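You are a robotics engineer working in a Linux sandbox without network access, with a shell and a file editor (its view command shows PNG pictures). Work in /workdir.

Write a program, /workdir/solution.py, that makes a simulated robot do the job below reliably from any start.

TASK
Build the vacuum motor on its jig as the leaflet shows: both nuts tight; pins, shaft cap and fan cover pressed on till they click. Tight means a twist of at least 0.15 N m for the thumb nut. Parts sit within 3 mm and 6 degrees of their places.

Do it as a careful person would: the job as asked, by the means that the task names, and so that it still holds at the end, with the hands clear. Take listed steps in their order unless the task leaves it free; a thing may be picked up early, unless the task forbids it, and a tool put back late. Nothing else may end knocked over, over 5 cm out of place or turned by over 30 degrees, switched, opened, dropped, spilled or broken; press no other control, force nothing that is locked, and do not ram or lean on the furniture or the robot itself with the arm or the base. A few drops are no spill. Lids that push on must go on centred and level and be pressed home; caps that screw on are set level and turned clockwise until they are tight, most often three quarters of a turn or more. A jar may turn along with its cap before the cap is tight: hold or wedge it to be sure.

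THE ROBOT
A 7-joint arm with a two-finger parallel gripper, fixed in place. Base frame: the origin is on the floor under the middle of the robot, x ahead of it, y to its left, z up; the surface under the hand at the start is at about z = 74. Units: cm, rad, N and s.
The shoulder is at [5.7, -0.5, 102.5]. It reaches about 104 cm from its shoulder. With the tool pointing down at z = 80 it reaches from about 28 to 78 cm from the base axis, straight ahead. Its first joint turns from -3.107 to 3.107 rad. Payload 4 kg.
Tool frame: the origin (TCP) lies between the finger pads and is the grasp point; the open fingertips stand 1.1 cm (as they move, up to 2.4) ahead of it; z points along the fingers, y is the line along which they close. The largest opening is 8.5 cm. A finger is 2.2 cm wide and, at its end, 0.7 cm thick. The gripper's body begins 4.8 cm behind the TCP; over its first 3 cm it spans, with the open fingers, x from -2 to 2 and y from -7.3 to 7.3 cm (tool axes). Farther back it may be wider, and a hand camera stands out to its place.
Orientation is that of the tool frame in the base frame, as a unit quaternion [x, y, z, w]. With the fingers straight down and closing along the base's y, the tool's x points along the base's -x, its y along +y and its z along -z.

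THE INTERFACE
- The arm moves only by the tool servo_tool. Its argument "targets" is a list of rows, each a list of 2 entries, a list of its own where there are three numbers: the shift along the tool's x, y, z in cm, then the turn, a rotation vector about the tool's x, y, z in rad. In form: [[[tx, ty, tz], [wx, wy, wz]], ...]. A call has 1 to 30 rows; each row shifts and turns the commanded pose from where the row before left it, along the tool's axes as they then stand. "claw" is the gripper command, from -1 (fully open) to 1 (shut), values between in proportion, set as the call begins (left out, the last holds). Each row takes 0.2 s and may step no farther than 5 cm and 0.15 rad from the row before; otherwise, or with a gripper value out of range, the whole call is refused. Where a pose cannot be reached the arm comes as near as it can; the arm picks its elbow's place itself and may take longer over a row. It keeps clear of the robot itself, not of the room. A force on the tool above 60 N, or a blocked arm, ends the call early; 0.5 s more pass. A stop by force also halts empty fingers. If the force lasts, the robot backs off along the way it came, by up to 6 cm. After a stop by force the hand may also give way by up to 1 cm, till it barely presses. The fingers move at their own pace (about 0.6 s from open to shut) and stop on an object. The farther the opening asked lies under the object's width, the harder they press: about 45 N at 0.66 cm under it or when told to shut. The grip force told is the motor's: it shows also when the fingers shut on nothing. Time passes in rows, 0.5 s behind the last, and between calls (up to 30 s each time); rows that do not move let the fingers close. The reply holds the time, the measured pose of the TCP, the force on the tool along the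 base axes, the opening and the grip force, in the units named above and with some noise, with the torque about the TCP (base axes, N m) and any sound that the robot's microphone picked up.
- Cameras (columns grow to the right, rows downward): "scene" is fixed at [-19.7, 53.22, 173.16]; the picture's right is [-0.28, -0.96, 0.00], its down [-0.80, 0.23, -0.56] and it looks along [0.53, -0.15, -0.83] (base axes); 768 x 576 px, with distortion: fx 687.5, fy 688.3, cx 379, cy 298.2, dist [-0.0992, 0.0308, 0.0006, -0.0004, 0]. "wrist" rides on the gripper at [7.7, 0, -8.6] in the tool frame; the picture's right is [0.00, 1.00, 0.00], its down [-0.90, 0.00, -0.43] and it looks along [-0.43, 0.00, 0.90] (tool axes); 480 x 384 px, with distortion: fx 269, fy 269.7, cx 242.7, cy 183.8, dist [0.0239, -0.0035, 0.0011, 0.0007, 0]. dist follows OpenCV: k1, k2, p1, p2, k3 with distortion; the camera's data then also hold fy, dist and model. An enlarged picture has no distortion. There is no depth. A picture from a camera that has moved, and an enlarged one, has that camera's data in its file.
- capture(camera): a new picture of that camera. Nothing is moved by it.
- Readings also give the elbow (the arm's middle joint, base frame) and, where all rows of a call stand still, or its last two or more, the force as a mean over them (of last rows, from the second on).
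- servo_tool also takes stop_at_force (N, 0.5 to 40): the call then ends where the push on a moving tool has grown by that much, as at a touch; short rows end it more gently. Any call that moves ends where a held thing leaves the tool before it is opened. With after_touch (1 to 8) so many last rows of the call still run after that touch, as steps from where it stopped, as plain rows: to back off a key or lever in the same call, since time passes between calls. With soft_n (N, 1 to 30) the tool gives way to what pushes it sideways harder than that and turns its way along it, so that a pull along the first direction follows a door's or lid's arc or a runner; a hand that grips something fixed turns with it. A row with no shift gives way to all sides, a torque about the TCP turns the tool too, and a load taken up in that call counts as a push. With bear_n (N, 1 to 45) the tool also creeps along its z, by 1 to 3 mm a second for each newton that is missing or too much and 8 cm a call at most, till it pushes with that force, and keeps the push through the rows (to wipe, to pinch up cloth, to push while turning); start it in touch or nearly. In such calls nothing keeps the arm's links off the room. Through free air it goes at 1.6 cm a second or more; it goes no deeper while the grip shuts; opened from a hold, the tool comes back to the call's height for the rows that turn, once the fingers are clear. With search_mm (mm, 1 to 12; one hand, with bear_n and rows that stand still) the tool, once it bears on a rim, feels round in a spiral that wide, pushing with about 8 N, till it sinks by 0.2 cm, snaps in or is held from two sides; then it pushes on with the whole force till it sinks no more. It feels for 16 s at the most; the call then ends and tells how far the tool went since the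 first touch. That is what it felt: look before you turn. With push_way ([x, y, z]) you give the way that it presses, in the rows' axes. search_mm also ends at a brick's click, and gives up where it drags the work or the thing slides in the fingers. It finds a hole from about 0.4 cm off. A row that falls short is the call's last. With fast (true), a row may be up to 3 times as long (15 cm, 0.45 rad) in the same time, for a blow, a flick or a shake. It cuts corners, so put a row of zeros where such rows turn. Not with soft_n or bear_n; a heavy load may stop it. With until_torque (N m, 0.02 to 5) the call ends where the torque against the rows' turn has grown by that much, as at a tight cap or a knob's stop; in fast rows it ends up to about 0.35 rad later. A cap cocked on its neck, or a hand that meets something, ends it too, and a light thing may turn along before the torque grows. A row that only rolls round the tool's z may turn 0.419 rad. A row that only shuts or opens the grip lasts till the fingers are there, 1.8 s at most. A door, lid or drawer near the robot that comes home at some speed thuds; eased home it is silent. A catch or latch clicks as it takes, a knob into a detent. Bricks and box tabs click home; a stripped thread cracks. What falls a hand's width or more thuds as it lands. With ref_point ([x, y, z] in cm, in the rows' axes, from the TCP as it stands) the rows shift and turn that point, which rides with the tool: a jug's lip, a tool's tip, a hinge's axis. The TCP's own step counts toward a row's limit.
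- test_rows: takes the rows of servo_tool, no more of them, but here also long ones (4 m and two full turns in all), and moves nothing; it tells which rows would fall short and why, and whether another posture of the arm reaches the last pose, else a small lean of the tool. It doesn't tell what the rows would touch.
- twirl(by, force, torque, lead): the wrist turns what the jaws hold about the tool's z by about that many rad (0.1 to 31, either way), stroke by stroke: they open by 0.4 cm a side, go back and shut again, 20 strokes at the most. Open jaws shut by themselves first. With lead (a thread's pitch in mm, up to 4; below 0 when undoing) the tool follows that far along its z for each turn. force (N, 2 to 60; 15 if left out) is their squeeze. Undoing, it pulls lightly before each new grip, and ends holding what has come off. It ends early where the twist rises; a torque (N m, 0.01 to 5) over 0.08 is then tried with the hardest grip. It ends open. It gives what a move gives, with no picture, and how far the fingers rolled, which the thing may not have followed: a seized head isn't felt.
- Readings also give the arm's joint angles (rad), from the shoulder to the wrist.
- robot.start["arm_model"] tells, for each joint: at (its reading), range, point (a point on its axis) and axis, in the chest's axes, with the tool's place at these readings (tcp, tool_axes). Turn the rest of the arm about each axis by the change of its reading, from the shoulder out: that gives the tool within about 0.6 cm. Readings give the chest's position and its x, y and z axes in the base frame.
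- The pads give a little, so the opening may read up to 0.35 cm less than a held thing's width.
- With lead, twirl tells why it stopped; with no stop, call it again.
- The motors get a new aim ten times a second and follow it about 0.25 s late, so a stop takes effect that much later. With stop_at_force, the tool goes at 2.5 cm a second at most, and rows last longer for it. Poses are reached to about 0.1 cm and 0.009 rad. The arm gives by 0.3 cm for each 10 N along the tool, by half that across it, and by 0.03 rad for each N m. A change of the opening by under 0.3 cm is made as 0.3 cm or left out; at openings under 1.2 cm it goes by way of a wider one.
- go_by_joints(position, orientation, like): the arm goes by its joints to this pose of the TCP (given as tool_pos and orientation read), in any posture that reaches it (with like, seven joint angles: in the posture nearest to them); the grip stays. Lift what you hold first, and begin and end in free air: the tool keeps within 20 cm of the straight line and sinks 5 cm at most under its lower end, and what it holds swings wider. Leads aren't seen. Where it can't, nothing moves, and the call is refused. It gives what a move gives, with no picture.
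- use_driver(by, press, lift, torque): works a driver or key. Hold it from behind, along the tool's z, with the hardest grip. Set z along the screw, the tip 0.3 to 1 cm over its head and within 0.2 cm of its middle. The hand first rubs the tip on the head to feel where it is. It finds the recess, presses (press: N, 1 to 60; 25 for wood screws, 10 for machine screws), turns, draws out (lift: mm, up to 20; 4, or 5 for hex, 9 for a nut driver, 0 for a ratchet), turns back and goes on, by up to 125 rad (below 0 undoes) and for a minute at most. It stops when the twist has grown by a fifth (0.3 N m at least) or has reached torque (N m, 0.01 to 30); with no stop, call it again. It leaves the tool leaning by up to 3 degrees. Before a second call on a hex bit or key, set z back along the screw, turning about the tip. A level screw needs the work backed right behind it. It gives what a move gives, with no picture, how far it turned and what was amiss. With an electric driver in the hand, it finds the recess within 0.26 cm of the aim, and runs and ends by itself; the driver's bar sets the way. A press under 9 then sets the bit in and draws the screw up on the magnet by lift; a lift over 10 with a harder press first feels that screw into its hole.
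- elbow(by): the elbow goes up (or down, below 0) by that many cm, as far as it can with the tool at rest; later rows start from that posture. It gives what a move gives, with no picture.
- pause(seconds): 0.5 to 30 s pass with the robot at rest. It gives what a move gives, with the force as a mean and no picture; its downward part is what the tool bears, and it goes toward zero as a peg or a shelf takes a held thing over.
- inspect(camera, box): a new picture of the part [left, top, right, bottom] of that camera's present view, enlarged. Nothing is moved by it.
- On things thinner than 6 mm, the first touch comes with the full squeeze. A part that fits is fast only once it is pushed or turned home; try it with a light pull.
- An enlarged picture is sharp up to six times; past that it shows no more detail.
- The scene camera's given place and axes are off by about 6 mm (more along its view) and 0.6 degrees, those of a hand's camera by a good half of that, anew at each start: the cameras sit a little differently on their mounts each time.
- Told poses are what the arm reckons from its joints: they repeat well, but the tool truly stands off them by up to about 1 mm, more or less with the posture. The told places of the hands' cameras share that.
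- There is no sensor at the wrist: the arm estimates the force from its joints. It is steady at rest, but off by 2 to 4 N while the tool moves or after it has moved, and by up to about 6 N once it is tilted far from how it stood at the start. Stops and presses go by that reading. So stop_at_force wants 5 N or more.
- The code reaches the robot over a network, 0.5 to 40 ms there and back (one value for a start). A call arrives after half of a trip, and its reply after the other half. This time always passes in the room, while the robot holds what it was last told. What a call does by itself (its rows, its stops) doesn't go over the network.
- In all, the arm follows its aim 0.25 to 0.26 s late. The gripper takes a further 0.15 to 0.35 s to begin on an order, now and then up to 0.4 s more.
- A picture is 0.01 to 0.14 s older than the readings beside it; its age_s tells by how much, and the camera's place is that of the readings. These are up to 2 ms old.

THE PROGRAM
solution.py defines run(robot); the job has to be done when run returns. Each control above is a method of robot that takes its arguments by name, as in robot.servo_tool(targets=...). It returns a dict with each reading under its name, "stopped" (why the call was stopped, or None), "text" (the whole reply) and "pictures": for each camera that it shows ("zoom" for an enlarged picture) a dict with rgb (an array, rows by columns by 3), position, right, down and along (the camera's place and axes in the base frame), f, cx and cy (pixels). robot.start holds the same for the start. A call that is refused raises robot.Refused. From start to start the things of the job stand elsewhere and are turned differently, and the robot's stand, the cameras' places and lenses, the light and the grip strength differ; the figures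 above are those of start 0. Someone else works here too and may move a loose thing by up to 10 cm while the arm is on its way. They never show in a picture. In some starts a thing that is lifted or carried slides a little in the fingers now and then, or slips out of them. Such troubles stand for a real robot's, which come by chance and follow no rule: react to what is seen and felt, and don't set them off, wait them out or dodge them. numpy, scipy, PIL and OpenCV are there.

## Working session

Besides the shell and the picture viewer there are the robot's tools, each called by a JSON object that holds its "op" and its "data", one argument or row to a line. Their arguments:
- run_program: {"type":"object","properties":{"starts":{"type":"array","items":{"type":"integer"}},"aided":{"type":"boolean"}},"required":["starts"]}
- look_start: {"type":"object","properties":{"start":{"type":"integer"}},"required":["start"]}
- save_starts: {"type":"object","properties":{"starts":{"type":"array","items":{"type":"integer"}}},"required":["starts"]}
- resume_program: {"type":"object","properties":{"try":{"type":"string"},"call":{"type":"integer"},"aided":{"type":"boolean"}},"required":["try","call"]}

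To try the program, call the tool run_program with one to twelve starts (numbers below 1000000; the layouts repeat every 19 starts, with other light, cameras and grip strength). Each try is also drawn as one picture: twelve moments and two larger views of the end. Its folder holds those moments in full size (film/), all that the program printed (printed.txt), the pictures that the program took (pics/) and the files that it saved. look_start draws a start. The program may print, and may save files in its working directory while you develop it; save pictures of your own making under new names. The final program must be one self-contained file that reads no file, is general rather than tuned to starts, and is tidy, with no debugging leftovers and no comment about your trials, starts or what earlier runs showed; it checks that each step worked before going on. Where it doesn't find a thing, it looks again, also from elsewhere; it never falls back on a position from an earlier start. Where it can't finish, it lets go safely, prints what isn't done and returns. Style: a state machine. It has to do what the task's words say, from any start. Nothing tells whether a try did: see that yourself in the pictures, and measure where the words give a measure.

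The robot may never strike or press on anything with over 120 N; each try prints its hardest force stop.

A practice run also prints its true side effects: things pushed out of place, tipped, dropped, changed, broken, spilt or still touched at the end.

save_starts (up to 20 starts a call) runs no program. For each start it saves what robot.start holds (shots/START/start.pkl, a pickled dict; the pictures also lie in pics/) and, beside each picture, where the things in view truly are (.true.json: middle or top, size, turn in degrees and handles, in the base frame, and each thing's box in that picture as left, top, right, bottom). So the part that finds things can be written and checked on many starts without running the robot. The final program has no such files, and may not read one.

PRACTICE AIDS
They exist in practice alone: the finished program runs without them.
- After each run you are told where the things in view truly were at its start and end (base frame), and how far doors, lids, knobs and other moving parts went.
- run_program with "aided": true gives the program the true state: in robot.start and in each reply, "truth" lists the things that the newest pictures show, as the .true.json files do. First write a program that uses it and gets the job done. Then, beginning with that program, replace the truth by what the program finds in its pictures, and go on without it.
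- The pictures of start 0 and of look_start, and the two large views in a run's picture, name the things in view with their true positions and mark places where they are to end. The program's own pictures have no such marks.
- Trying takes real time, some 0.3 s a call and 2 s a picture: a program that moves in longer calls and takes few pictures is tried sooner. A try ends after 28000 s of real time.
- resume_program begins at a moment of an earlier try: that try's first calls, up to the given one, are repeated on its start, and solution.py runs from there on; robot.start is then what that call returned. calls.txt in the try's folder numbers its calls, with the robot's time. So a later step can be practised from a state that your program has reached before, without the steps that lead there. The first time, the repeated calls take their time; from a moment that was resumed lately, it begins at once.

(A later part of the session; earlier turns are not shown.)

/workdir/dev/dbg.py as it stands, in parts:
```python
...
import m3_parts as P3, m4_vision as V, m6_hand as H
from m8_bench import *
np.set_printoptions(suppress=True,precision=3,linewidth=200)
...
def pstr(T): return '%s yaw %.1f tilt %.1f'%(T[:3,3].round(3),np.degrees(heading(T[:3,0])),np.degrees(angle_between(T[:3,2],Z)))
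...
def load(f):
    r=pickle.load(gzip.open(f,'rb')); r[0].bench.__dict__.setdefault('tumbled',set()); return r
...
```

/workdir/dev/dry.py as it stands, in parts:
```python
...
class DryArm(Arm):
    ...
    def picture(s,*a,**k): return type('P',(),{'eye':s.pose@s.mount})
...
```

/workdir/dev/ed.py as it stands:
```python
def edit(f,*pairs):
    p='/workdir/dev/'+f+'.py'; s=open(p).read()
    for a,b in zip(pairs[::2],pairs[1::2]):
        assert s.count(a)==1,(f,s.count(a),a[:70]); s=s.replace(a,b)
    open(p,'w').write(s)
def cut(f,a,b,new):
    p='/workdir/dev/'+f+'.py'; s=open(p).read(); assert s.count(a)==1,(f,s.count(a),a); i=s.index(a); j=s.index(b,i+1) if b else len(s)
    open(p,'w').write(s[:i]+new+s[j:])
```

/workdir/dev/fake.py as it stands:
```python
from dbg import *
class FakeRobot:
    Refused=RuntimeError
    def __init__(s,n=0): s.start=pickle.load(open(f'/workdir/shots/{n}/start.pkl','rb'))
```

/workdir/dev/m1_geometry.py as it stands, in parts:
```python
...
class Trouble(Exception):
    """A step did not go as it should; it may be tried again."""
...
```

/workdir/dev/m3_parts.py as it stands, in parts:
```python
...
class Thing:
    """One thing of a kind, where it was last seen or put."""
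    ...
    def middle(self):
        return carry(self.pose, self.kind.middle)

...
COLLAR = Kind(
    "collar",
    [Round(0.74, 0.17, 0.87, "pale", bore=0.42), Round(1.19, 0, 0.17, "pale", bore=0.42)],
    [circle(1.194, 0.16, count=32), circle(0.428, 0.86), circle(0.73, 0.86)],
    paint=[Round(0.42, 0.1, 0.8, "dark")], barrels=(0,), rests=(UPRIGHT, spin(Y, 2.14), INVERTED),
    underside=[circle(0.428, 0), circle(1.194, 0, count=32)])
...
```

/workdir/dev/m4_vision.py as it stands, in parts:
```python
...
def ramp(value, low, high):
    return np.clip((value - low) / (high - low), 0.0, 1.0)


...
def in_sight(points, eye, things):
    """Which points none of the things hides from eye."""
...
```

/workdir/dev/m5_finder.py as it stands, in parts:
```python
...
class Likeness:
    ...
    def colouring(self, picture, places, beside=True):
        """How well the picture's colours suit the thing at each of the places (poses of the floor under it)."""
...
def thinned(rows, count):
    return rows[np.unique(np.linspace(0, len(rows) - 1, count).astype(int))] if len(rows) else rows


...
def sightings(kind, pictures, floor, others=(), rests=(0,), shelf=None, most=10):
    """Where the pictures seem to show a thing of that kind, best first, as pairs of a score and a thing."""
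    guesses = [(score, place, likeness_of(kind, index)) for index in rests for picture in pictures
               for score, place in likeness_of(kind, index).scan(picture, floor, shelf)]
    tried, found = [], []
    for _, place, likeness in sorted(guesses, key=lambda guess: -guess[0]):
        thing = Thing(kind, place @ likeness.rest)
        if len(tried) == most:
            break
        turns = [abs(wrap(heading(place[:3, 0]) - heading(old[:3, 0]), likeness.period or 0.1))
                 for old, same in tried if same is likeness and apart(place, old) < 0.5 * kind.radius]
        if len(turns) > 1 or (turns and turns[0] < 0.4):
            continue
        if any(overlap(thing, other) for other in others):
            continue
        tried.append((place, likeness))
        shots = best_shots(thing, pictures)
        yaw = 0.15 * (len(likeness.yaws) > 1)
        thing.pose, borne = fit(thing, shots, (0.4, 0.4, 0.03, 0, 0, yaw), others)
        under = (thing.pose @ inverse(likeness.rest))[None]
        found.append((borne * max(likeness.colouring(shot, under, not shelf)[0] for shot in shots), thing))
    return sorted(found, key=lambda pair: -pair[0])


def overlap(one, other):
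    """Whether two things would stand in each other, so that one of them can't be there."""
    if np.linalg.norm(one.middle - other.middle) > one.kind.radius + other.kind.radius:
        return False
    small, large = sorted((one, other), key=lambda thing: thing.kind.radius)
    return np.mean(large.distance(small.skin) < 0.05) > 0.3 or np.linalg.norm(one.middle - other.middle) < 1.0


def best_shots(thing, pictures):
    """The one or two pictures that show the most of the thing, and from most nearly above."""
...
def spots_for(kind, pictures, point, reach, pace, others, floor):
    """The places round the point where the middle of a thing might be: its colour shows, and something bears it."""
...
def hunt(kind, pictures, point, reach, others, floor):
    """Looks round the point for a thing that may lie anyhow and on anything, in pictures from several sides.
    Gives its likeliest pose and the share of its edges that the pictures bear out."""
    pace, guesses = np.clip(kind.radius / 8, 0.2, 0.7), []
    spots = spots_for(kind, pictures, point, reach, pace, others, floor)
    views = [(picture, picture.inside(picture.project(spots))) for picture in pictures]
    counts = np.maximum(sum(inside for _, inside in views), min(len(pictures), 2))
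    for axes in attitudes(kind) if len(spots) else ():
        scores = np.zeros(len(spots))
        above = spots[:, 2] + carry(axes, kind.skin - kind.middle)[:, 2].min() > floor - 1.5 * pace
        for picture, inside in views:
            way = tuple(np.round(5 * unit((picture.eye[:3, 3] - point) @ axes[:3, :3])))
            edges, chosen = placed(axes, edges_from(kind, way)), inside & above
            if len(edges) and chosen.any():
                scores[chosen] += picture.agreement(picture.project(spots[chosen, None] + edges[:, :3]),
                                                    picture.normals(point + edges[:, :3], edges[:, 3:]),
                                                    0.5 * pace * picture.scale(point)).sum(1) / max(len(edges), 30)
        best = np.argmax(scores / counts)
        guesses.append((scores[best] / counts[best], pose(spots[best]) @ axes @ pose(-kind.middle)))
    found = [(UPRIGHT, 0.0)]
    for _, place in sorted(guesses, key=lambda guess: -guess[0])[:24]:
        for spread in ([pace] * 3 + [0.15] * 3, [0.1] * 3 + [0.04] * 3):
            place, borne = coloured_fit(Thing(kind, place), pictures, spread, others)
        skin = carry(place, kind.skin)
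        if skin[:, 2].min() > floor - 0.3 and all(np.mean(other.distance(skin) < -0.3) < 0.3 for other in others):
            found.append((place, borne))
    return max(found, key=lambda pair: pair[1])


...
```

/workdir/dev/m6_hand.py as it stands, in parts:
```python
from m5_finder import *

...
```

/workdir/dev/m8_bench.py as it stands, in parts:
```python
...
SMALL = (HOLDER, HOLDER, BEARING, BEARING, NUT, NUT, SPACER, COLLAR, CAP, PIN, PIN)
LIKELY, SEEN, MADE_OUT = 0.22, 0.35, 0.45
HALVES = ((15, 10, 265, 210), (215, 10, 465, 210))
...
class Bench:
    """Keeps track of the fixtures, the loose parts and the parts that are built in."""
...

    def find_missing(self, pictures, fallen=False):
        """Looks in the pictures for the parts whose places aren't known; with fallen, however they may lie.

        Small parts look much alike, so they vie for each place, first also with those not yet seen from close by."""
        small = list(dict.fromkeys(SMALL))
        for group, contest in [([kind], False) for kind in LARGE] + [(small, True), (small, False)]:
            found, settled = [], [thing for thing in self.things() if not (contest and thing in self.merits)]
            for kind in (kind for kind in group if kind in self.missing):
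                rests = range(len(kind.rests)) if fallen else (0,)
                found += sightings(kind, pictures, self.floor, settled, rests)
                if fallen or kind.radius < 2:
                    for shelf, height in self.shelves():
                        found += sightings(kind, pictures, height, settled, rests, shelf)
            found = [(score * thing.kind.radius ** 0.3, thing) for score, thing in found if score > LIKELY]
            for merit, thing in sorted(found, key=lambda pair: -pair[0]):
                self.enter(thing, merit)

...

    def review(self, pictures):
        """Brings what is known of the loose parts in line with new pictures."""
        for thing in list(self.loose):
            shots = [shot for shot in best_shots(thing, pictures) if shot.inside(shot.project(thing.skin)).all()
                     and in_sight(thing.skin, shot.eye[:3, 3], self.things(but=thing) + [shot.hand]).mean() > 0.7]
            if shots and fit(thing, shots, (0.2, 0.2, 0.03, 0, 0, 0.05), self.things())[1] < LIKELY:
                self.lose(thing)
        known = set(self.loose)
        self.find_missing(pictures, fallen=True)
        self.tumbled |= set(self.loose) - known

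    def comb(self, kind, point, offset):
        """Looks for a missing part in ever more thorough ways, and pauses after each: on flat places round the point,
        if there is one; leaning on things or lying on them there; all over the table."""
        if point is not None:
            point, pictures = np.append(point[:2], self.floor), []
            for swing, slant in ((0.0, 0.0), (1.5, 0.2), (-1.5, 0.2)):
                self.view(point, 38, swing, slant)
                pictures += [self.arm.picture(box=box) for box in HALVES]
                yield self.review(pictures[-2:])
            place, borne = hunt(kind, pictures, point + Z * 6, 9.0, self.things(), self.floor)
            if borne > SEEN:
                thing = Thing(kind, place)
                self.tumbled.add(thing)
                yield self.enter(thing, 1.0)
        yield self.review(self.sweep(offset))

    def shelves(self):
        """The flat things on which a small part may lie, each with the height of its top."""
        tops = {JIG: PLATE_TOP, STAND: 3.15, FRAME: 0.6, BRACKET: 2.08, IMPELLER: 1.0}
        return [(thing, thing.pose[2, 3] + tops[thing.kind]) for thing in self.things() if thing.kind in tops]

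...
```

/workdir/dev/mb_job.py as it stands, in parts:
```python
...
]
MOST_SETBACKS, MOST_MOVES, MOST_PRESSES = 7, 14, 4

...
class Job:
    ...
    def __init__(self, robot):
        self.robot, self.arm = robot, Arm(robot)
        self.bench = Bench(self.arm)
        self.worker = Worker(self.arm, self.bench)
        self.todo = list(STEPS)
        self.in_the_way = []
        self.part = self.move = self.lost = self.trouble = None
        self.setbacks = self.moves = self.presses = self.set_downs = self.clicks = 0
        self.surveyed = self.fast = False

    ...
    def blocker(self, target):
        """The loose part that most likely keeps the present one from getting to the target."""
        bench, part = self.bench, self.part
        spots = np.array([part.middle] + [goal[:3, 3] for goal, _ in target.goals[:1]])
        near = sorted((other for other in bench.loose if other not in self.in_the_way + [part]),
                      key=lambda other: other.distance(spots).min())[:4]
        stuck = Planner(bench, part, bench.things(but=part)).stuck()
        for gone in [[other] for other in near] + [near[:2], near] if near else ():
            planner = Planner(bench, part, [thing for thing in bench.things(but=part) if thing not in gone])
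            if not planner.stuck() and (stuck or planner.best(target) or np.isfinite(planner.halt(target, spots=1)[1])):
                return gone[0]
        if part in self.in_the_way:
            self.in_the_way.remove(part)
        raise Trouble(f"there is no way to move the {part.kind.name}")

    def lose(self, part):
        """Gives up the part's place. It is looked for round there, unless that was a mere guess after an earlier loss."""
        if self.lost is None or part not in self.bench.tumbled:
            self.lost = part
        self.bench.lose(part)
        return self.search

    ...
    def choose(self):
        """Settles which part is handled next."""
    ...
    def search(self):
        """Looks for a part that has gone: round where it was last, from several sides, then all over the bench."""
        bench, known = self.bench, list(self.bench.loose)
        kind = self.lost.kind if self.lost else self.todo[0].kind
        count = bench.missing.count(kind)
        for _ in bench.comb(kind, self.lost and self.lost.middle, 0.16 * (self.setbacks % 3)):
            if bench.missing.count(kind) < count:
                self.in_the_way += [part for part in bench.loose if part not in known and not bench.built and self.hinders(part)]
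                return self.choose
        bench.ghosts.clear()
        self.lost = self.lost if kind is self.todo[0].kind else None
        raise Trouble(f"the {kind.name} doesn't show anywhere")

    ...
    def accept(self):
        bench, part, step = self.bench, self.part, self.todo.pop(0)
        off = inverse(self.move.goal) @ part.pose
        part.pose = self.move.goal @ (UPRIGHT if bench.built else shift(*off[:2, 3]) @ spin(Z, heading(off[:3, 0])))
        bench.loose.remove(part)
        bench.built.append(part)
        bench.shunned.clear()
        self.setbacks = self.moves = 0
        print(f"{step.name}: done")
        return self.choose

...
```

```bash
cd /workdir/dev; cat > _e.py <<'E'
from ed import *
edit('m5_finder',
'''        found.append((borne * max(likeness.colouring(shot, under, not shelf)[0] for shot in shots), thing))
''','''        colouring = max(likeness.colouring(shot, under, not shelf)[0] for shot in shots)
        found.append((borne * colouring * exposure(thing, shots, others), thing))
''',
'''def overlap(one, other):''','''def exposure(thing, pictures, others):
    """1 for a thing in plain sight, down to 0 for one that the others hide so far that a few edges of theirs would pass
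    for it."""
    points = thinned(thing.skin, 40)
    return ramp(np.mean([in_sight(points, picture.eye[:3, 3], others).mean() for picture in pictures]), 0.35, 0.7)


def overlap(one, other):''',
'''            found.append((place, borne))
''','''            found.append((place, borne * exposure(Thing(kind, place), pictures, others)))
''')
edit('mb_job',
'''            self.in_the_way.remove(part)
        raise Trouble(f"there is no way''','''            self.in_the_way.remove(part)
        elif self.setbacks > 1:
            bench.ghosts.append(part)
            self.lose(part)
        raise Trouble(f"there is no way''')
E
./py _e.py; cat > _t.py <<'E'
from dbg import *
import glob
tr=np.array([54.1,21.1,74.7]); allp=[]
for f in sorted(glob.glob('/workdir/runs/040_start63/fits/find07*.pkl'))[:3]:
    pics,things,missing,floor=pickle.load(open(f,'rb')); allp+=pics
    print(f[-12:])
    for s,t in sightings(COLLAR,pics,floor,things,(0,1,2))[:3]: print(' mat %.2f'%s,pstr(t.pose))
    b=Bench(None); b.jig,b.stand=things[:2]; b.built=things[2:]
    for shelf,h in b.shelves():
        for s,t in sightings(COLLAR,pics,h,things,(0,1,2),shelf)[:1]: print(' ',shelf.kind.name,'%.2f'%s,pstr(t.pose))
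t0=time.time();r=hunt(COLLAR,allp,np.array([46.35,28.06,80]),9.0,things,floor); print('hunt',pstr(r[0]),r[1],time.time()-t0)
t0=time.time();r=hunt(COLLAR,allp,tr,2.0,things,floor); print('hunt',pstr(r[0]),r[1],time.time()-t0)
E
./py _t.py
```

```text
find0741.pkl
 mat 0.18 [54.541 20.879 75.1  ] yaw -32.1 tilt 122.6
 mat 0.14 [56.007 17.987 75.099] yaw -103.3 tilt 122.6
 mat 0.11 [54.161 21.606 75.1  ] yaw 76.0 tilt 122.6
  jig 0.40 [37.33  29.634 76.6  ] yaw -0.7 tilt 122.6
  stand 0.20 [63.748 10.154 78.25 ] yaw -85.4 tilt 122.6
  end frame 0.00 [45.002 27.463 77.199] yaw 75.0 tilt 122.6
  fan bracket 0.19 [48.988 22.352 86.879] yaw -59.4 tilt 122.6
  impeller 0.21 [41.517 29.013 89.9  ] yaw -15.6 tilt 122.6
find0753.pkl
 mat 0.19 [54.544 20.85  75.1  ] yaw -32.7 tilt 122.6
 mat 0.10 [54.821 47.485 75.099] yaw 45.0 tilt 122.6
 mat 0.09 [55.431 46.802 75.099] yaw 46.3 tilt 122.6
  jig 0.31 [55.63  26.321 76.6  ] yaw 150.6 tilt 122.6
  stand 0.24 [63.746 10.22  78.25 ] yaw -102.3 tilt 122.6
  end frame 0.00 [44.612 25.863 77.199] yaw 105.0 tilt 122.6
  fan bracket 0.21 [42.468 32.947 86.879] yaw 133.4 tilt 122.6
  impeller 0.15 [50.518 26.496 89.899] yaw 148.8 tilt 122.6
find0765.pkl
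 mat 0.32 [42.424 39.035 75.099] yaw 105.0 tilt 122.6
 mat 0.32 [40.499 38.204 75.099] yaw 119.8 tilt 122.6
 mat 0.29 [41.195 38.543 75.099] yaw 120.0 tilt 122.6
  jig 0.33 [55.607 26.117 76.599] yaw 179.6 tilt 122.6
  stand 0.36 [65.078  7.378 78.249] yaw -45.4 tilt 122.6
  end frame 0.03 [48.309 21.858 77.199] yaw -62.5 tilt 122.6
  fan bracket 0.15 [51.736 27.004 86.88 ] yaw 161.0 tilt 122.6
  impeller 0.17 [45.098 32.847 89.899] yaw 108.9 tilt 122.6
hunt [53.912 32.007 75.84 ] yaw 23.8 tilt 103.8 0.4832752869890489 389.9525148868561
hunt [54.282 21.349 75.792] yaw -28.6 tilt 104.1 0.4894629608302677 7.659011363983154
```

```bash
cd /workdir/dev; cat > _e.py <<'E'
from ed import *
edit('m5_finder',
'''    spots = spots_for(kind, pictures, point, reach, pace, others, floor)
''','''    spots = thinned(spots_for(kind, pictures, point, reach, pace, others, floor), 25000)
''')
edit('m8_bench',
'LIKELY, SEEN, MADE_OUT = 0.22, 0.35, 0.45','FAINT, LIKELY, SEEN, MADE_OUT = 0.15, 0.22, 0.35, 0.45',
'def find_missing(self, pictures, fallen=False):','def find_missing(self, pictures, fallen=False, least=LIKELY):',
'for score, thing in found if score > LIKELY]','for score, thing in found if score > least]',
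'def review(self, pictures):','def review(self, pictures, least=LIKELY):',
'self.find_missing(pictures, fallen=True)','self.find_missing(pictures, True, least)',
'''        if there is one; leaning on things or lying on them there; all over the table."""''',
'''        if there is one; there again, however faintly it shows; leaning on things there; all over the table."""''',
'''            place, borne = hunt(kind, pictures, point + Z * 6''','''            yield self.review(pictures, FAINT)
            place, borne = hunt(kind, pictures, point + Z * 6''')
E
./py _e.py; cat mkb.py sv.py tf.py | head -60; ls benches
```

```text
from fake import *
import sv
from tf import report
for s in map(int,sys.argv[1:]):
    pics,start,sc=sv.load(s); P=[Picture(d,eye_of(d)) for d in pics]
    b=Bench(Arm(FakeRobot(s))); b.find_fixtures(P); b.find_missing(P); b.map_table(P); report(b,s); sys.stdout.flush()
    b.arm=None; pickle.dump(b,open(f'benches/{s}.pkl','wb'))
import sys; sys.path.insert(0,'/workdir/dev')
from util import *
from m4_vision import *
def load(s):
    f=glob.glob(f'/workdir/runs/00[67]_start{s}/pics.pkl')[0]
    return pickle.load(open(f,'rb'))
def truth(s):
    return json.load(open(f'/workdir/shots/{s}/pics/000_scene.true.json'))['things']
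if __name__=='__main__':
    for s in map(int,sys.argv[1:]):
        pics,start,sc=load(s)
        xs=np.arange(-10,120,.15); ys=np.arange(95,-45,-.15)
        P=np.stack(np.broadcast_arrays(xs[None],ys[:,None],74.5),-1)
        best=np.zeros(P.shape[:2]); im=np.zeros(P.shape,np.uint8)
        for d in pics:
            p=Picture(d,eye_of(d)); u=p.project(P); ok=p.inside(u)&(((P-p.eye[:3,3])@p.eye[:3,2])>1)
            v=P-p.eye[:3,3]; w=ok*(-v[...,2]/np.linalg.norm(v,axis=-1))
            m=w>best; best[m]=w[m]; im[m]=cv2.remap(p.rgb,u.astype(np.float32),None,cv2.INTER_LINEAR)[m]
        cv2.imwrite(f'/tmp/v/m{s}.png',im[...,::-1])
        mont([d['rgb'][...,::-1] for d in pics],f'/tmp/v/p{s}.png',5,.5)
from fake import *
import glob
from sv import truth
def report(b,s):
    tr=truth(s); out=[]
    for th in b.loose:
        tt=[np.array(x['centre']) for x in tr if x['name']==NAMES.get(th.kind)]
        d=min([np.linalg.norm(th.middle-c) for c in tt]+[99])
        if d>.7: out.append('%s%s'%(th.kind.name,th.middle.round(1)))
    print(s,'odd',out,'missing',[k.name for k in b.missing],'leaf',b.leaflet and carry(inverse(b.jig.pose),b.leaflet.pose[:3,3]).round(1),b.leaflet and np.degrees(heading(b.leaflet.pose[:3,0])).round())
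if __name__=='__main__':
  for s in map(int,sys.argv[1:]):
    P=pickle.load(open(sorted(glob.glob(f'/workdir/runs/*_start{s}/sweep.pkl'))[-1],'rb'))
    b=Bench(Arm(FakeRobot(s))); t=time.time()
    b.find_fixtures(P); b.find_missing(P); b.map_table(P); print(time.time()-t); report(b,s)
0.pkl
1.pkl
10.pkl
11.pkl
12.pkl
13.pkl
14.pkl
15.pkl
16.pkl
17.pkl
18.pkl
2.pkl
3.pkl
4.pkl
5.pkl
6.pkl
7.pkl
8.pkl
9.pkl
```

```bash
cd /workdir/dev; cat > _e.py <<'E'
from ed import *
edit('mb_job',
'MOST_SETBACKS, MOST_MOVES, MOST_PRESSES = 7, 14, 4','MOST_SETBACKS, MOST_MOVES, MOST_PRESSES, MOST_SEARCHES = 7, 14, 4, 30',
'self.setbacks = self.moves = self.presses = self.set_downs = self.clicks = 0','self.setbacks = self.moves = self.searches = self.presses = self.set_downs = self.clicks = 0',
'''        bench, known = self.bench, list(self.bench.loose)
''','''        bench, known, self.searches = self.bench, list(self.bench.loose), self.searches + 1
        if self.searches > MOST_SEARCHES:
            return self.give_up
''',
'        self.setbacks = self.moves = 0\n','        self.setbacks = self.moves = self.searches = 0\n')
E
./py _e.py; sed -i 's/r\[0\].bench.__dict__.setdefault(.tumbled.,set());/&r[0].__dict__.setdefault("searches",0);/' dbg.py; grep -n "^def load" -A1 dbg.py
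cat > _t.py <<'E'
from dbg import *
import glob, m5_finder as F
from sv import truth
ex=F.exposure
for run in sys.argv[1:]:
    f=sorted(glob.glob(run+'/fits/find*.pkl'))[0]
    pics,things,missing,floor=pickle.load(open(f,'rb'))
    b=Bench(None); b.jig,b.stand,b.leaflet=things[:3]; b.floor=floor; t=time.process_time()
    b.find_missing(pics)
    job=load(sorted(glob.glob(run+'/states/*choose.pkl'))[0])[0]
    odd=[(t.kind.name,t.middle.round(1)) for t in b.loose if not any(o.kind is t.kind and np.linalg.norm(o.middle-t.middle)<.3 for o in job.bench.loose)]
    print(run[-11:],'missing',[k.name for k in b.missing],'odd',odd,'min exposure %.2f'%min(ex(t,best_shots(t,pics),b.things(but=t)) for t in b.loose),'cpu %.0f'%(time.process_time()-t),flush=True)
E
(./py _t.py ../runs/040_start* > /tmp/a.txt 2>&1 &) ; timeout 570 ./py _t.py ../runs/039_start*; cat /tmp/a.txt
```

```text
69:def load(f):
70-    r=pickle.load(gzip.open(f,'rb')); r[0].bench.__dict__.setdefault('tumbled',set());r[0].__dict__.setdefault("searches",0); return r
039_start37 missing [] odd [] min exposure 1.00 cpu 35
039_start42 missing [] odd [] min exposure 1.00 cpu 41
039_start44 missing [] odd [] min exposure 1.00 cpu 37
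039_start45 missing [] odd [] min exposure 1.00 cpu 35
039_start55 missing [] odd [] min exposure 1.00 cpu 40
039_start59 missing [] odd [] min exposure 1.00 cpu 22
040_start46 missing [] odd [] min exposure 1.00 cpu 36
040_start47 missing [] odd [] min exposure 1.00 cpu 33
040_start50 missing [] odd [] min exposure 1.00 cpu 29
040_start56 missing [] odd [] min exposure 1.00 cpu 40
040_start63 missing [] odd [] min exposure 1.00 cpu 31
040_start64 missing [] odd [] min exposure 1.00 cpu 31
```

```bash
cd /workdir; n=$(grep -n "STATE choose.*fan cover" runs/040_start50/log.txt | head -1 | cut -d: -f1); sed -n "$n,+95p" runs/040_start50/log.txt | cut -c1-200 | grep -v "^   TEXT"
```

```text
STATE choose #746 [fan cover] shaft cap 
STATE locate #746 [fan cover] fan cover 
#747 servo 14  t 1734.2 [89.69, 16.05, 91.35] F [1.4, -2.2, 0.8] o 0.61 q   
FIT f0748_331 recognise fan cover step [-0.125 -0.461 -0.002  0.    -0.     0.   ] borne 0.78 [98.663 17.092 74.03 ] yaw 0.0 tilt 0.0
STATE plan #748 [fan cover] fan cover 
PLAN fan cover -> mat cost 3.57 w 4.34 tilts 45 45 [98.7 17.1 76.8] [21. 54. 74.] cpu 1.3
STATE grasp #748 [fan cover] fan cover 
#749 servo 1 {'claw': -0.25} t 1737.8 [89.68, 15.84, 91.29] F [1.7, -2.3, 1.0] o 5.32 q   
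#750 servo 4  t 1739.1 [97.89, 16.89, 84.77] F [2.0, -2.7, -0.4] o 5.32 q   
FIT f0751_332 take fan cover step [-0.036  0.092 -0.     0.    -0.     0.   ] borne 0.73 [98.626 17.184 74.03 ] yaw 0.0 tilt 0.0
#752 servo 2 {'stop_at_force': 15} t 1740.9 [97.87, 16.94, 82.27] F [1.4, -2.7, 2.5] o 5.32 q   
#753 servo 4 {'stop_at_force': 12} t 1742.3 [97.95, 16.92, 80.76] F [0.9, -2.0, 0.9] o 5.32 q   
#754 servo 1 {'claw': 1.0} t 1743.9 [97.94, 16.92, 80.79] F [-0.9, -2.0, 1.6] o 4.45 q   
FIT f0755_333 trace fan cover step [-0.012 -0.02   0.003 -0.    -0.    -0.   ] borne 0.71 [98.625 17.124 74.033] yaw 0.0 tilt 0.0
FIT f0755_334 trace fan cover step [-0.013  0.015 -0.002 -0.     0.    -0.001] borne 0.70 [98.63  17.126 74.029] yaw 0.0 tilt 0.0
FIT f0755_335 trace fan cover step [-0.014  0.013 -0.002 -0.002  0.    -0.   ] borne 0.71 [98.631 17.118 74.029] yaw 0.0 tilt 0.1
#756 servo 2  t 1745.0 [97.81, 17.01, 83.53] F [0.5, -2.4, -3.2] o 4.45 q   
STATE carry #756 [fan cover] fan cover 
#757 servo 30  t 1752.1 [25.45, 55.4, 107.26] F [1.9, -2.4, -1.0] o 4.45 q   
#758 servo 9  t 1754.5 [20.33, 54.1, 82.73] F [1.6, -3.0, -0.4] o 4.45 q   
FIT f0759_336 look_in_hand fan cover step [-0.001 -0.005 -0.001  0.001 -0.001  0.   ] borne 0.69 [21.043 53.989 75.962] yaw -29.9 tilt 0.3
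FIT f0759_337 look_in_hand fan cover step [ 0.012 -0.003 -0.014 -0.001 -0.004  0.005] borne 0.70 [21.03  54.    75.982] yaw -30.1 tilt 0.4
STATE insert #759 [fan cover] fan cover 
#760 servo 3 {'stop_at_force': 15} t 1755.8 [20.26, 54.13, 81.84] F [0.8, -3.8, -1.0] o 4.45 q   
#761 servo 3 {'stop_at_force': 15} t 1756.9 [20.34, 54.19, 81.11] F [0.1, -2.7, -0.9] o 4.45 q   
#762 servo 4 {'stop_at_force': 10} t 1758.2 [20.35, 54.17, 80.69] F [0.4, -3.7, 4.0] o 4.45 q   
INSERTED h -0.10 aside 0.06 tilt 0.003
STATE release #762 [fan cover] fan cover 
#763 servo 1 {'claw': -0.14} t 1760.1 [20.34, 54.17, 80.69] F [1.0, -2.4, -0.2] o 4.85 q   
#764 servo 4  t 1761.4 [20.34, 54.16, 84.39] F [1.5, -2.6, -0.4] o 4.88 q   
STATE choose #764 [fan cover] fan cover 
STATE locate #764 [fan cover] fan cover 
#765 servo 15  t 1765.3 [19.52, 48.72, 93.13] F [1.8, -1.7, 0.0] o 4.88 q   
FIT f0766_338 recognise fan cover step [ 0.003 -0.01  -0.02  -0.     0.     0.   ] borne 0.76 [21.003 53.99  74.002] yaw -30.0 tilt 0.0
STATE plan #766 [fan cover] fan cover 
PLAN fan cover -> fan cover cost 0.22 w 4.34 tilts 0 0 [21.  54.  76.7] [53.5 27.9 85.5] cpu 0.2
STATE grasp #766 [fan cover] fan cover 
#767 servo 1 {'claw': -0.25} t 1766.5 [19.52, 48.73, 93.12] F [1.9, -1.8, -0.2] o 5.36 q   
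#768 go_by 0 {'like': [1.3, 0.78, 0.0, 1.36, -0.0, 1.0, 0.01]} t 1768.8 [20.97, 53.95, 84.6] F [0.8, 0.1, 1.1] o 5.36 q [1.3, 0.8, -0.0, 1.4, 0.0, 1.0, -0.0]  
FIT f0769_339 take fan cover step [ 0.031 -0.074  0.001 -0.     0.    -0.   ] borne 0.53 [21.034 53.916 74.003] yaw -30.0 tilt 0.0
#770 servo 2 {'stop_at_force': 15} t 1770.6 [21.03, 53.93, 82.17] F [1.6, -1.0, 1.2] o 5.36 q   
#771 servo 4 {'stop_at_force': 12} t 1771.9 [21.04, 53.94, 80.72] F [2.2, -2.0, 0.4] o 5.36 q   
#772 servo 1 {'claw': 1.0} t 1773.6 [21.01, 53.95, 80.73] F [2.2, -1.5, 1.4] o 4.45 q   
FIT f0773_340 trace fan cover step [ 0.002 -0.008  0.002 -0.     0.    -0.   ] borne 0.53 [21.025 53.91  74.005] yaw -30.0 tilt 0.0
FIT f0773_341 trace fan cover step [-0.01   0.004 -0.001  0.     0.    -0.   ] borne 0.53 [21.023 53.911 74.01 ] yaw -30.0 tilt 0.0
FIT f0773_342 trace fan cover step [-0.009  0.004 -0.001  0.001 -0.    -0.   ] borne 0.53 [21.021 53.913 74.009] yaw -30.0 tilt 0.0
#774 servo 2  t 1774.7 [20.98, 53.91, 83.7] F [2.4, -1.1, -1.0] o 4.45 q   
STATE carry #774 [fan cover] fan cover 
#775 servo 16  t 1778.8 [53.46, 27.85, 98.85] F [1.8, -0.5, -1.0] o 4.45 q   
FIT f0776_343 look_in_hand fan cover step [ 0.012  0.001 -0.001 -0.    -0.006  0.   ] borne 0.64 [53.38  27.801 92.095] yaw -75.1 tilt 0.4
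FIT f0776_344 look_in_hand fan cover step [ 0.021  0.001 -0.005 -0.    -0.011 -0.001] borne 0.63 [53.365 27.791 92.108] yaw -75.0 tilt 0.7
FIT f0777_345 sight work step [-0.002 -0.01   0.     0.    -0.    -0.   ] borne 0.06 [-0.006 -0.002  0.   ] yaw -0.0 tilt 0.0
STATE insert #777 [fan cover] fan cover 
#778 servo 3 {'stop_at_force': 15} t 1780.6 [53.42, 27.95, 97.96] F [0.6, -1.7, -0.5] o 4.45 q   
#779 servo 3 {'stop_at_force': 15} t 1781.7 [53.54, 27.91, 97.21] F [0.9, -1.7, -1.4] o 4.45 q   
#780 servo 17 {'stop_at_force': 10} t 1785.6 [53.5, 27.97, 92.56] F [1.4, -0.5, -0.7] o 4.45 q   
INSERTED h 0.30 aside 0.04 tilt 0.004
STATE release #780 [fan cover] fan cover 
#781 servo 1 {'claw': -0.14} t 1787.1 [53.5, 27.97, 92.58] F [1.3, -0.8, 0.5] o 4.85 q   
#782 servo 4  t 1788.4 [53.55, 27.94, 96.61] F [2.4, -0.5, -1.0] o 4.88 q   
STATE check #782 [fan cover] fan cover 
#783 servo 4  t 1790.0 [53.19, 27.75, 105.82] F [1.9, -1.2, 0.9] o 4.85 q   
#785 servo 13  t 1793.3 [41.14, 30.08, 100.31] F [2.2, -2.7, 1.9] o 4.85 q   
FIT f0786_346 sight work step [-0.029  0.018 -0.02  -0.    -0.     0.002] borne 0.54 [ 0.037 -0.107 -0.02 ] yaw 0.1 tilt 0.0
FIT f0786_347 examine fan cover step [ 0.193  0.014  0.094 -0.014  0.032 -0.   ] borne 0.58 [53.543 27.937 85.598] yaw -74.9 tilt 1.9
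FIT f0786_348 examine fan cover step [ 0.133  0.083 -0.567  0.007  0.009  0.   ] borne 0.60 [53.544 28.062 85.856] yaw -74.9 tilt 0.6
FIT f0786_349 examine fan cover step [-0.093  0.03  -1.058  0.004  0.037  0.   ] borne 0.33 [53.238 28.    86.287] yaw -74.9 tilt 2.1
FIT f0786_350 examine fan cover step [ 0.091  0.145 -0.508 -0.025  0.004 -0.   ] borne 0.11 [53.512 28.035 87.755] yaw -74.9 tilt 1.4
FIT f0786_351 examine fan cover step [ 0.161  0.195 -0.057 -0.01   0.037  0.   ] borne 0.07 [53.488 28.126 89.127] yaw -74.9 tilt 2.1
FIT f0786_352 examine fan cover step [ 0.169  0.091 -0.427 -0.003  0.017  0.   ] borne 0.04 [53.55  28.039 89.676] yaw -74.9 tilt 0.9
CHECK fan cover h 0.35 aside 0.15 tilt 0.011 press
STATE press #786 [fan cover] fan cover 
#787 servo 1 {'claw': -0.15} t 1796.3 [41.13, 30.09, 100.3] F [2.2, -2.7, 1.8] o 4.85 q   
#788 go_by 0 {'like': [1.05, 0.49, 0.3, 1.56, 0.34, 1.06, -0.74]} t 1800.0 [47.63, 28.37, 97.49] F [3.3, -0.6, 1.0] o 4.85 q [1.0, 0.5, 0.3, 1.6, 0.3, 1.1, -0.8]  
#789 go_by 0 {'like': [0.53, 0.63, 0.0, 1.22, 0.0, 1.29, 0.1]} t 1803.1 [53.44, 27.94, 96.96] F [1.7, -1.6, 0.2] o 4.85 q [0.5, 0.6, 0.0, 1.2, -0.0, 1.3, 0.1]  
#790 servo 2 {'stop_at_force': 10} t 1805.2 [53.43, 27.89, 93.73] F [1.5, -0.4, 0.3] o 4.85 q   
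#791 servo 3 {'stop_at_force': 10} t 1806.3 [53.43, 27.91, 92.99] F [2.0, -1.2, 0.5] o 4.85 q   
#792 servo 6 {'stop_at_force': 8} t 1808.1 [53.43, 27.88, 92.17] F [2.2, -1.3, 1.8] o 4.88 q [0.5, 0.7, 0.0, 1.3, -0.0, 1.2, 0.1] stopped in row 6: the force on the tool changed by as much as was aske
#793 servo 4  t 1809.4 [53.55, 27.9, 92.17] F [1.4, -1.0, 3.0] o 4.88 q   
#794 servo 4  t 1810.8 [53.58, 27.97, 92.12] F [0.9, -1.4, 10.1] o 4.92 q   
#795 servo 4  t 1812.1 [53.57, 27.98, 92.11] F [2.4, -1.0, 12.8] o 4.92 q   
#796 servo 4  t 1813.4 [53.58, 27.99, 92.1] F [0.2, -1.3, 17.3] o 4.96 q   
#797 servo 4  t 1815.5 [53.54, 28.06, 92.14] F [1.1, -0.9, 23.1] o 4.67 q   
#798 servo 4  t 1816.9 [53.54, 28.05, 92.14] F [2.1, 0.7, 26.0] o 4.67 q   
#799 servo 4  t 1818.2 [53.55, 28.04, 92.13] F [-0.3, 0.1, 30.5] o 4.67 q   
#800 servo 4  t 1819.5 [53.54, 28.05, 92.12] F [0.4, 0.4, 34.7] o 4.71 q   
#801 servo 4  t 1820.9 [53.54, 28.03, 92.12] F [0.5, 1.0, 37.5] o 4.77 q   
#802 servo 4  t 1822.2 [53.55, 28.02, 92.11] F [-0.6, 0.2, 41.9] o 4.81 q   
#803 servo 4  t 1824.3 [53.61, 27.97, 92.17] F [1.2, 0.5, 45.5] o 4.48 q   
#804 servo 4  t 1826.4 [53.54, 28.05, 91.96] F [3.4, 3.0, 45.4] o 5.32 q   
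#805 servo 3  t 1827.5 [53.55, 28.04, 91.94] F [1.0, 2.2, 50.0] o 5.36 q   
#806 servo 4  t 1828.8 [53.53, 28.05, 91.92] F [2.2, 2.7, 54.3] o 5.43 q   
#807 servo 10  t 1831.2 [53.56, 27.9, 92.46] F [2.3, -1.2, 0.0] o 4.92 q [0.5, 0.7, 0.0, 1.3, -0.0, 1.2, 0.1] stopped in row 10: the held thing left the tool; the commanded pose is now the measured on
#808 servo 1 {'claw': -0.29} t 1832.1 [53.56, 27.9, 92.47] F [2.3, -1.5, 0.2] o 5.53 q   
#809 servo 3  t 1833.2 [53.56, 27.89, 96.51] F [2.5, -1.9, -0.3] o 5.53 q   
STATE check #809 [fan cover] fan cover 
```

```bash
cd /workdir; n=$(grep -n "STATE check #809" runs/040_start50/log.txt | head -1 | cut -d: -f1); sed -n "$n,+90p" runs/040_start50/log.txt | cut -c1-170 | grep -v "^   TEXT" | grep -v "examine.*borne 0.[012]"; python dev/sm.py 040 -v 2>/dev/null | grep -i "cover" | cut -c1-200 | head -30
```

```text
STATE check #809 [fan cover] fan cover 
#810 servo 4  t 1834.8 [53.31, 27.85, 105.92] F [1.4, -1.5, 0.6] o 5.53 q   
#812 servo 13  t 1838.1 [41.18, 30.06, 100.37] F [0.9, -2.8, 1.2] o 5.53 q   
FIT f0813_353 sight work step [-0.023  0.001 -0.019 -0.    -0.     0.001] borne 0.50 [-0.004 -0.035 -0.019] yaw 0.0 tilt 0.0
FIT f0813_354 examine fan cover step [ 0.268  0.208  0.31   0.001  0.026 -0.   ] borne 0.59 [53.61  28.172 85.814] yaw -74.9 tilt 1.4
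FIT f0813_355 examine fan cover step [ 0.294  0.227 -0.623 -0.004  0.029  0.   ] borne 0.58 [53.626 28.176 85.801] yaw -74.9 tilt 1.6
FIT f0813_356 examine fan cover step [-0.089  0.111 -1.012  0.011  0.036  0.   ] borne 0.31 [53.221 28.1   86.333] yaw -74.9 tilt 2.1
SAY fan cover: the fan cover sits askew
STATE recover #813 [fan cover] fan cover the fan cover sits askew
#814 servo 2  t 1840.3 [41.16, 30.04, 104.47] F [0.9, -3.2, 1.2] o 5.53 q   
STATE choose #814 [fan cover] fan cover 
STATE locate #814 [fan cover] fan cover 
#815 servo 8  t 1843.0 [49.06, 25.36, 104.9] F [0.5, -1.4, 0.0] o 5.53 q   
FIT f0816_360 recognise fan cover step [ 0.14   0.023 -0.007  0.     0.    -0.017] borne 0.60 [53.751 28.196 85.826] yaw -75.9 tilt 1.4
STATE plan #816 [fan cover] fan cover 
PLAN fan cover -> fan cover cost 0.24 w 4.34 tilts 1 0 [53.8 28.2 88.6] [53.4 28.  85.5] cpu 0.2
STATE grasp #816 [fan cover] fan cover 
#817 servo 1 {'claw': -0.25} t 1844.0 [49.03, 25.37, 104.93] F [0.5, -1.5, 0.0] o 5.53 q   
#818 servo 5  t 1845.5 [53.9, 28.15, 96.48] F [2.0, -2.5, 0.4] o 5.53 q   
FIT f0819_361 take fan cover step [ 0.09  -0.051 -0.002 -0.     0.     0.001] borne 0.52 [53.841 28.146 85.824] yaw -75.8 tilt 1.4
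#820 servo 2 {'stop_at_force': 15} t 1847.4 [54.0, 28.1, 93.98] F [1.9, -1.1, -0.9] o 5.53 q   
#821 servo 4 {'stop_at_force': 12} t 1848.7 [53.97, 28.09, 92.46] F [2.1, -0.1, 1.2] o 5.53 q   
#822 servo 1 {'claw': 1.0} t 1850.3 [53.96, 28.13, 92.56] F [2.0, -0.7, 1.4] o 4.28 q   
FIT f0823_362 trace fan cover step [-0.035  0.    -0.002 -0.    -0.     0.003] borne 0.43 [53.802 28.159 85.822] yaw -75.7 tilt 1.4
FIT f0823_363 trace fan cover step [-0.011 -0.015  0.002 -0.    -0.     0.   ] borne 0.43 [53.824 28.17  85.83 ] yaw -75.8 tilt 1.4
FIT f0823_364 trace fan cover step [ 0.009 -0.019  0.001 -0.     0.     0.   ] borne 0.43 [53.84  28.178 85.818] yaw -75.8 tilt 1.4
#824 servo 3  t 1851.7 [54.02, 28.14, 97.47] F [1.8, -1.6, 0.3] o 4.28 q   
STATE carry #824 [fan cover] fan cover 
#825 servo 6  t 1853.5 [53.26, 27.88, 98.9] F [1.8, -0.8, -1.3] o 4.28 q   
FIT f0826_365 look_in_hand fan cover step [-0.004 -0.005 -0.002 -0.     0.001  0.   ] borne 0.58 [53.333 27.931 92.185] yaw -60.2 tilt 0.2
FIT f0826_366 look_in_hand fan cover step [ 0.01  -0.007 -0.022 -0.002 -0.002 -0.002] borne 0.59 [53.33  27.926 92.202] yaw -60.0 tilt 0.1
FIT f0827_367 sight work step [-0.012 -0.005  0.    -0.    -0.    -0.   ] borne 0.09 [-0.018  0.005  0.   ] yaw -0.0 tilt 0.0
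STATE insert #827 [fan cover] fan cover 
#828 servo 3 {'stop_at_force': 15} t 1855.3 [53.35, 27.86, 98.01] F [1.8, -1.3, -0.3] o 4.28 q   
#829 servo 3 {'stop_at_force': 15} t 1856.4 [53.37, 27.86, 97.2] F [2.4, -1.5, -1.3] o 4.28 q   
#830 servo 17 {'stop_at_force': 10} t 1860.3 [53.41, 27.94, 92.62] F [1.7, -0.3, -0.3] o 4.28 q   
INSERTED h 0.39 aside 0.08 tilt 0.002
STATE release #830 [fan cover] fan cover 
#831 servo 1 {'claw': -0.14} t 1861.5 [53.41, 27.95, 92.6] F [0.9, -0.8, 1.4] o 4.85 q   
#832 servo 4  t 1862.8 [53.33, 27.93, 96.63] F [2.8, -0.4, -0.7] o 4.85 q   
STATE check #832 [fan cover] fan cover 
#833 servo 4  t 1864.4 [53.11, 27.83, 105.9] F [1.9, -0.7, -0.2] o 4.85 q   
#835 servo 12  t 1867.5 [41.02, 30.12, 100.37] F [1.1, -4.0, 0.4] o 4.85 q   
FIT f0836_368 sight work step [ 0.003 -0.016 -0.016 -0.    -0.    -0.001] borne 0.56 [-0.017  0.023 -0.016] yaw -0.0 tilt 0.0
FIT f0836_369 examine fan cover step [-0.07   0.054  0.178  0.008 -0.017 -0.   ] borne 0.57 [53.394 28.021 85.685] yaw -59.9 tilt 1.2
FIT f0836_370 examine fan cover step [-0.058  0.007 -0.793 -0.008 -0.005 -0.   ] borne 0.55 [53.371 27.928 85.634] yaw -59.9 tilt 0.6
FIT f0836_371 examine fan cover step [-0.142  0.048 -1.191  0.026  0.052  0.   ] borne 0.31 [53.129 28.063 86.159] yaw -60.0 tilt 3.3
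CHECK fan cover h 0.18 aside 0.08 tilt 0.019 press
STATE press #836 [fan cover] fan cover 
#837 servo 1 {'claw': -0.15} t 1870.4 [41.04, 30.11, 100.37] F [1.1, -4.1, 0.5] o 4.85 q   
#838 servo 15  t 1874.0 [53.43, 27.94, 96.77] F [1.4, -0.6, 0.8] o 4.85 q   
#839 servo 2 {'stop_at_force': 10} t 1876.1 [53.4, 27.91, 93.5] F [1.5, -0.8, 0.4] o 4.85 q   
#840 servo 3 {'stop_at_force': 10} t 1877.2 [53.38, 27.92, 92.75] F [2.5, -2.1, -0.2] o 4.85 q   
#841 servo 6 {'stop_at_force': 8} t 1879.0 [53.42, 27.97, 92.1] F [1.4, -1.8, 0.8] o 4.85 q [0.3, 0.7, -0.4, 1.3, 0.3, 1.2, 0.6] stopped in row 6: the force on the tool c
#842 servo 4  t 1880.3 [53.43, 27.98, 92.09] F [0.8, -2.2, 4.6] o 4.85 q   
#843 servo 4  t 1881.7 [53.47, 27.96, 92.07] F [-0.5, -1.6, 9.2] o 4.88 q   
#844 servo 4  t 1883.0 [53.48, 27.92, 92.07] F [-1.5, -2.3, 13.7] o 4.92 q   
#845 servo 4  t 1884.3 [53.46, 27.92, 92.06] F [-0.4, -2.0, 16.5] o 4.92 q   
#846 servo 4  t 1885.6 [53.44, 27.9, 91.95] F [-1.8, -1.8, 19.5] o 4.96 q   {'heard': 'snap'}
#847 servo 5  t 1887.2 [53.44, 28.06, 92.73] F [0.9, -0.7, -1.5] o 4.85 q   
#848 servo 1 {'claw': -0.29} t 1888.7 [53.44, 28.04, 92.72] F [1.0, -0.6, -1.5] o 5.53 q   
#849 servo 2  t 1889.6 [53.45, 28.07, 96.69] F [0.9, -2.0, 0.4] o 5.53 q   
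STATE check #849 [fan cover] fan cover 
#850 servo 7  t 1891.9 [53.08, 27.76, 105.66] F [3.2, -1.8, 0.1] o 5.53 q   
#852 servo 12  t 1894.9 [40.93, 30.01, 100.12] F [1.6, -3.1, 1.0] o 5.53 q   
FIT f0853_375 sight work step [ 0.009 -0.01  -0.025 -0.     0.     0.002] borne 0.58 [ 0.066 -0.12  -0.025] yaw 0.1 tilt 0.0
FIT f0853_376 examine fan cover step [-0.085  0.044  0.016  0.009 -0.021 -0.   ] borne 0.60 [53.396 28.002 85.514] yaw -59.8 tilt 1.4
FIT f0853_377 examine fan cover step [-0.107  0.039 -0.866  0.01  -0.021 -0.   ] borne 0.59 [53.375 28.002 85.552] yaw -59.8 tilt 1.5
CHECK fan cover h 0.02 aside 0.07 tilt 0.022 accept
STATE accept #853 [fan cover] fan cover 
SAY fan cover: done
STATE choose #853 [inlet seal] fan cover 
STATE locate #853 [inlet seal] inlet seal 
#854 servo 24  t 1902.4 [67.36, 16.51, 86.44] F [1.9, -0.4, 0.6] o 5.53 q   
FIT f0855_382 recognise inlet seal step [ 0.069 -0.064 -0.004  0.    -0.     0.   ] borne 0.76 [66.497 21.806 73.972] yaw 0.0 tilt 0.0
STATE plan #855 [inlet seal] inlet seal 
PLAN inlet seal -> inlet seal cost 1.30 w 0.92 tilts 0 0 [66.5 21.8 74.5] [53.4 27.9 89.9] cpu 2.8
STATE grasp #855 [inlet seal] inlet seal 
#856 servo 1 {'claw': 0.55} t 1906.6 [67.36, 16.5, 86.43] F [1.8, -0.6, 0.6] o 1.92 q   
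#857 go_by 0 {'like': [0.31, 0.95, 0.0, 0.93, -0.0, 1.26, -0.05]} t 1911.8 [67.05, 19.39, 86.39] F [2.1, -0.7, -0.2] o 1.92 q [0.3, 0.9, -0.0, 0.9, 0.0, 1.3, -0.0]  
#858 servo 3  t 1912.9 [67.01, 19.42, 80.93] F [1.1, -1.8, 0.1] o 1.92 q   
#53 FOUND [('fan bracket', [39.5, 61.6, 75.5], np.float64(1.0)), ('impeller', [52.1, 39.0, 75.1], np.float64(1.0)), ('fan cover', [89.7, 5.5, 76.7], np.float64(1.0)), ('end frame', [21.9, 35.2, 79.8],
#773 fan cover -> fan cover cost 0.92 w 4.34 tilts 30 30 [89.7 5.6 76.7] [49.9 24.4 85.5] cpu 0.3
#794 CHECK fan cover h 0.13 aside 0.05 tilt 0.015 press
#813 CHECK fan cover h 0.08 aside 0.03 tilt 0.014 accept
#52 FOUND [('fan bracket', [28.1, 61.3, 75.5], np.float64(1.0)), ('impeller', [43.8, 48.0, 75.1], np.float64(1.0)), ('fan cover', [89.0, 10.6, 76.7], np.float64(1.0)), ('end frame', [26.6, 37.7, 79.8]
#720 fan cover -> fan cover cost 0.91 w 4.34 tilts 30 30 [89.1 10.6 76.7] [49.8 31.5 85.5] cpu 0.3
#741 CHECK fan cover h 0.19 aside 0.05 tilt 0.022 press
#757 CHECK fan cover h 0.18 aside 0.05 tilt 0.015 accept
#54 FOUND [('fan bracket', [29.7, 61.7, 75.5], np.float64(1.0)), ('impeller', [47.0, 52.9, 75.1], np.float64(1.0)), ('fan cover', [98.8, 17.6, 76.8], np.float64(1.0)), ('end frame', [34.2, 30.3, 79.8]
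#747 fan cover -> mat cost 3.57 w 4.34 tilts 45 45 [98.7 17.1 76.8] [21. 54. 74.] cpu 1.3
#765 fan cover -> fan cover cost 0.22 w 4.34 tilts 0 0 [21. 54. 76.7] [53.5 27.9 85.5] cpu 0.2
#785 CHECK fan cover h 0.35 aside 0.15 tilt 0.011 press
#812 fan cover: the fan cover sits askew
#815 fan cover -> fan cover cost 0.24 w 4.34 tilts 1 0 [53.8 28.2 88.6] [53.4 28. 85.5] cpu 0.2
#835 CHECK fan cover h 0.18 aside 0.08 tilt 0.019 press
#852 CHECK fan cover h 0.02 aside 0.07 tilt 0.022 accept
#55 FOUND [('fan bracket', [41.5, 61.0, 75.5], np.float64(1.0)), ('impeller', [48.8, 42.1, 75.0], np.float64(1.0)), ('fan cover', [97.5, 8.4, 76.7], np.float64(1.0)), ('end frame', [38.3, 32.2, 79.8],
#806 fan cover -> mat cost 3.31 w 4.34 tilts 45 45 [97.6 8.3 76.7] [21. 54. 74.] cpu 1.4
#825 fan cover -> fan cover cost 0.17 w 4.34 tilts 0 0 [21. 54.1 76.7] [56.9 24.4 85.5] cpu 0.2
#845 CHECK fan cover h 0.18 aside 0.05 tilt 0.011 press
#866 CHECK fan cover h 0.05 aside 0.01 tilt 0.011 accept
#54 FOUND [('fan bracket', [28.3, 59.3, 75.5], np.float64(1.0)), ('impeller', [40.6, 42.9, 75.1], np.float64(1.0)), ('fan cover', [89.2, 14.7, 76.7], np.float64(1.0)), ('end frame', [29.5, 28.8, 79.8]
#811 Not done: collar, shaft cap, fan cover, inlet seal
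#54 FOUND [('fan bracket', [43.2, 57.2, 75.4], np.float64(1.0)), ('impeller', [54.4, 36.2, 75.0], np.float64(1.0)), ('fan cover', [104.9, 12.9, 76.7], np.float64(1.0)), ('end frame', [40.6, 26.4, 79.8
#924 fan cover -> mat cost 4.29 w 4.34 tilts 60 60 [104.9 12.7 76.7] [22.5 52.5 74. ] cpu 1.1
#936 INJECTED drop of fan cover at [80.87, 9.26, 109.91]
#936 fan cover: the fan cover left the fingers
#938 search fan cover] fan cover 
#939 FOUND [('fan cover', [85.9, 7.0, 76.7], np.float64(1.0))] missing [] cpu 0.4
HUNT f0945_395 fan cover 2.0 borne 0.80 [85.938 6.904 73.855] yaw 0.0 tilt 0.7 cpu 4
```

```bash
cd /workdir; cat > dev/_t.py <<'E'
import glob,re,collections
S=collections.defaultdict(list)
for f in sorted(glob.glob('/workdir/runs/03[4-9]*/log.txt')+glob.glob('/workdir/runs/04*/log.txt')):
    snap=False; presses=0; fmax=0
    for l in open(f):
        if l.startswith('STATE grasp'): snap=False; presses=0
        if l.startswith('STATE press'): presses+=1
        if l.startswith('#') and "'heard': 'snap'" in l or "'heard': 'click'" in l: snap=True
        m=re.match(r'CHECK (.*) h (\S+) aside (\S+) tilt (\S+) (\w+)',l)
        if m:
            n=m.group(1).replace('first ','').replace('second ','')
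            S[n,m.group(5),snap,min(presses,2) if m.group(5)!='accept' else 0].append(float(m.group(2)))
            if m.group(5)=='accept' and presses>1: print(f[-20:-8],l.strip(),snap,presses)
for k in sorted(S): v=S[k]; print(k,len(v),'%.2f %.2f %.2f'%(min(v),sorted(v)[len(v)//2],max(v)))
E
python dev/_t.py
```

```text
/038_start34 CHECK fan cover h 0.09 aside 0.01 tilt 0.020 accept True 3
/039_start55 CHECK fan cover h 0.05 aside 0.09 tilt 0.010 accept True 3
('brush holder', 'accept', False, 0) 42 -0.11 -0.04 0.00
('collar', 'accept', False, 0) 15 -0.23 -0.09 0.16
('end frame', 'accept', False, 0) 25 -0.18 -0.08 0.01
('fan bracket', 'accept', False, 0) 18 -0.21 -0.05 0.01
('fan cover', 'accept', True, 0) 14 -0.02 0.05 0.18
('fan cover', 'press', False, 0) 15 0.08 0.18 0.35
('fan cover', 'press', False, 1) 2 0.24 0.26 0.26
('fan cover', 'press', False, 2) 2 0.11 0.19 0.19
('impeller', 'accept', False, 0) 16 -0.16 -0.04 0.08
('inlet seal', 'accept', False, 0) 14 -0.14 -0.03 0.02
('inlet seal', 'press', False, 0) 14 0.61 0.86 0.98
('lock pin', 'accept', True, 0) 39 -0.08 0.03 0.10
('lock pin', 'press', False, 0) 39 0.49 0.58 0.76
('lower bearing', 'accept', False, 0) 23 -1.01 0.04 0.16
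('lower bearing', 'press', False, 0) 24 -0.99 0.38 0.55
('rotor', 'accept', False, 0) 21 -0.12 0.03 0.13
('shaft cap', 'accept', True, 0) 15 -0.05 0.02 0.09
('shaft cap', 'press', False, 0) 15 -0.02 0.14 0.18
('spacer', 'accept', False, 0) 16 -0.23 -0.01 0.13
('stand', 'plan', False, 0) 62 -0.19 0.06 0.17
('stator', 'accept', False, 0) 22 -0.11 0.04 0.10
('thumb nut', 'accept', False, 0) 32 -0.15 -0.02 0.02
('upper bearing', 'accept', False, 0) 16 -0.15 -0.07 0.09
('upper bearing', 'press', False, 0) 17 -0.46 -0.01 3.53
```

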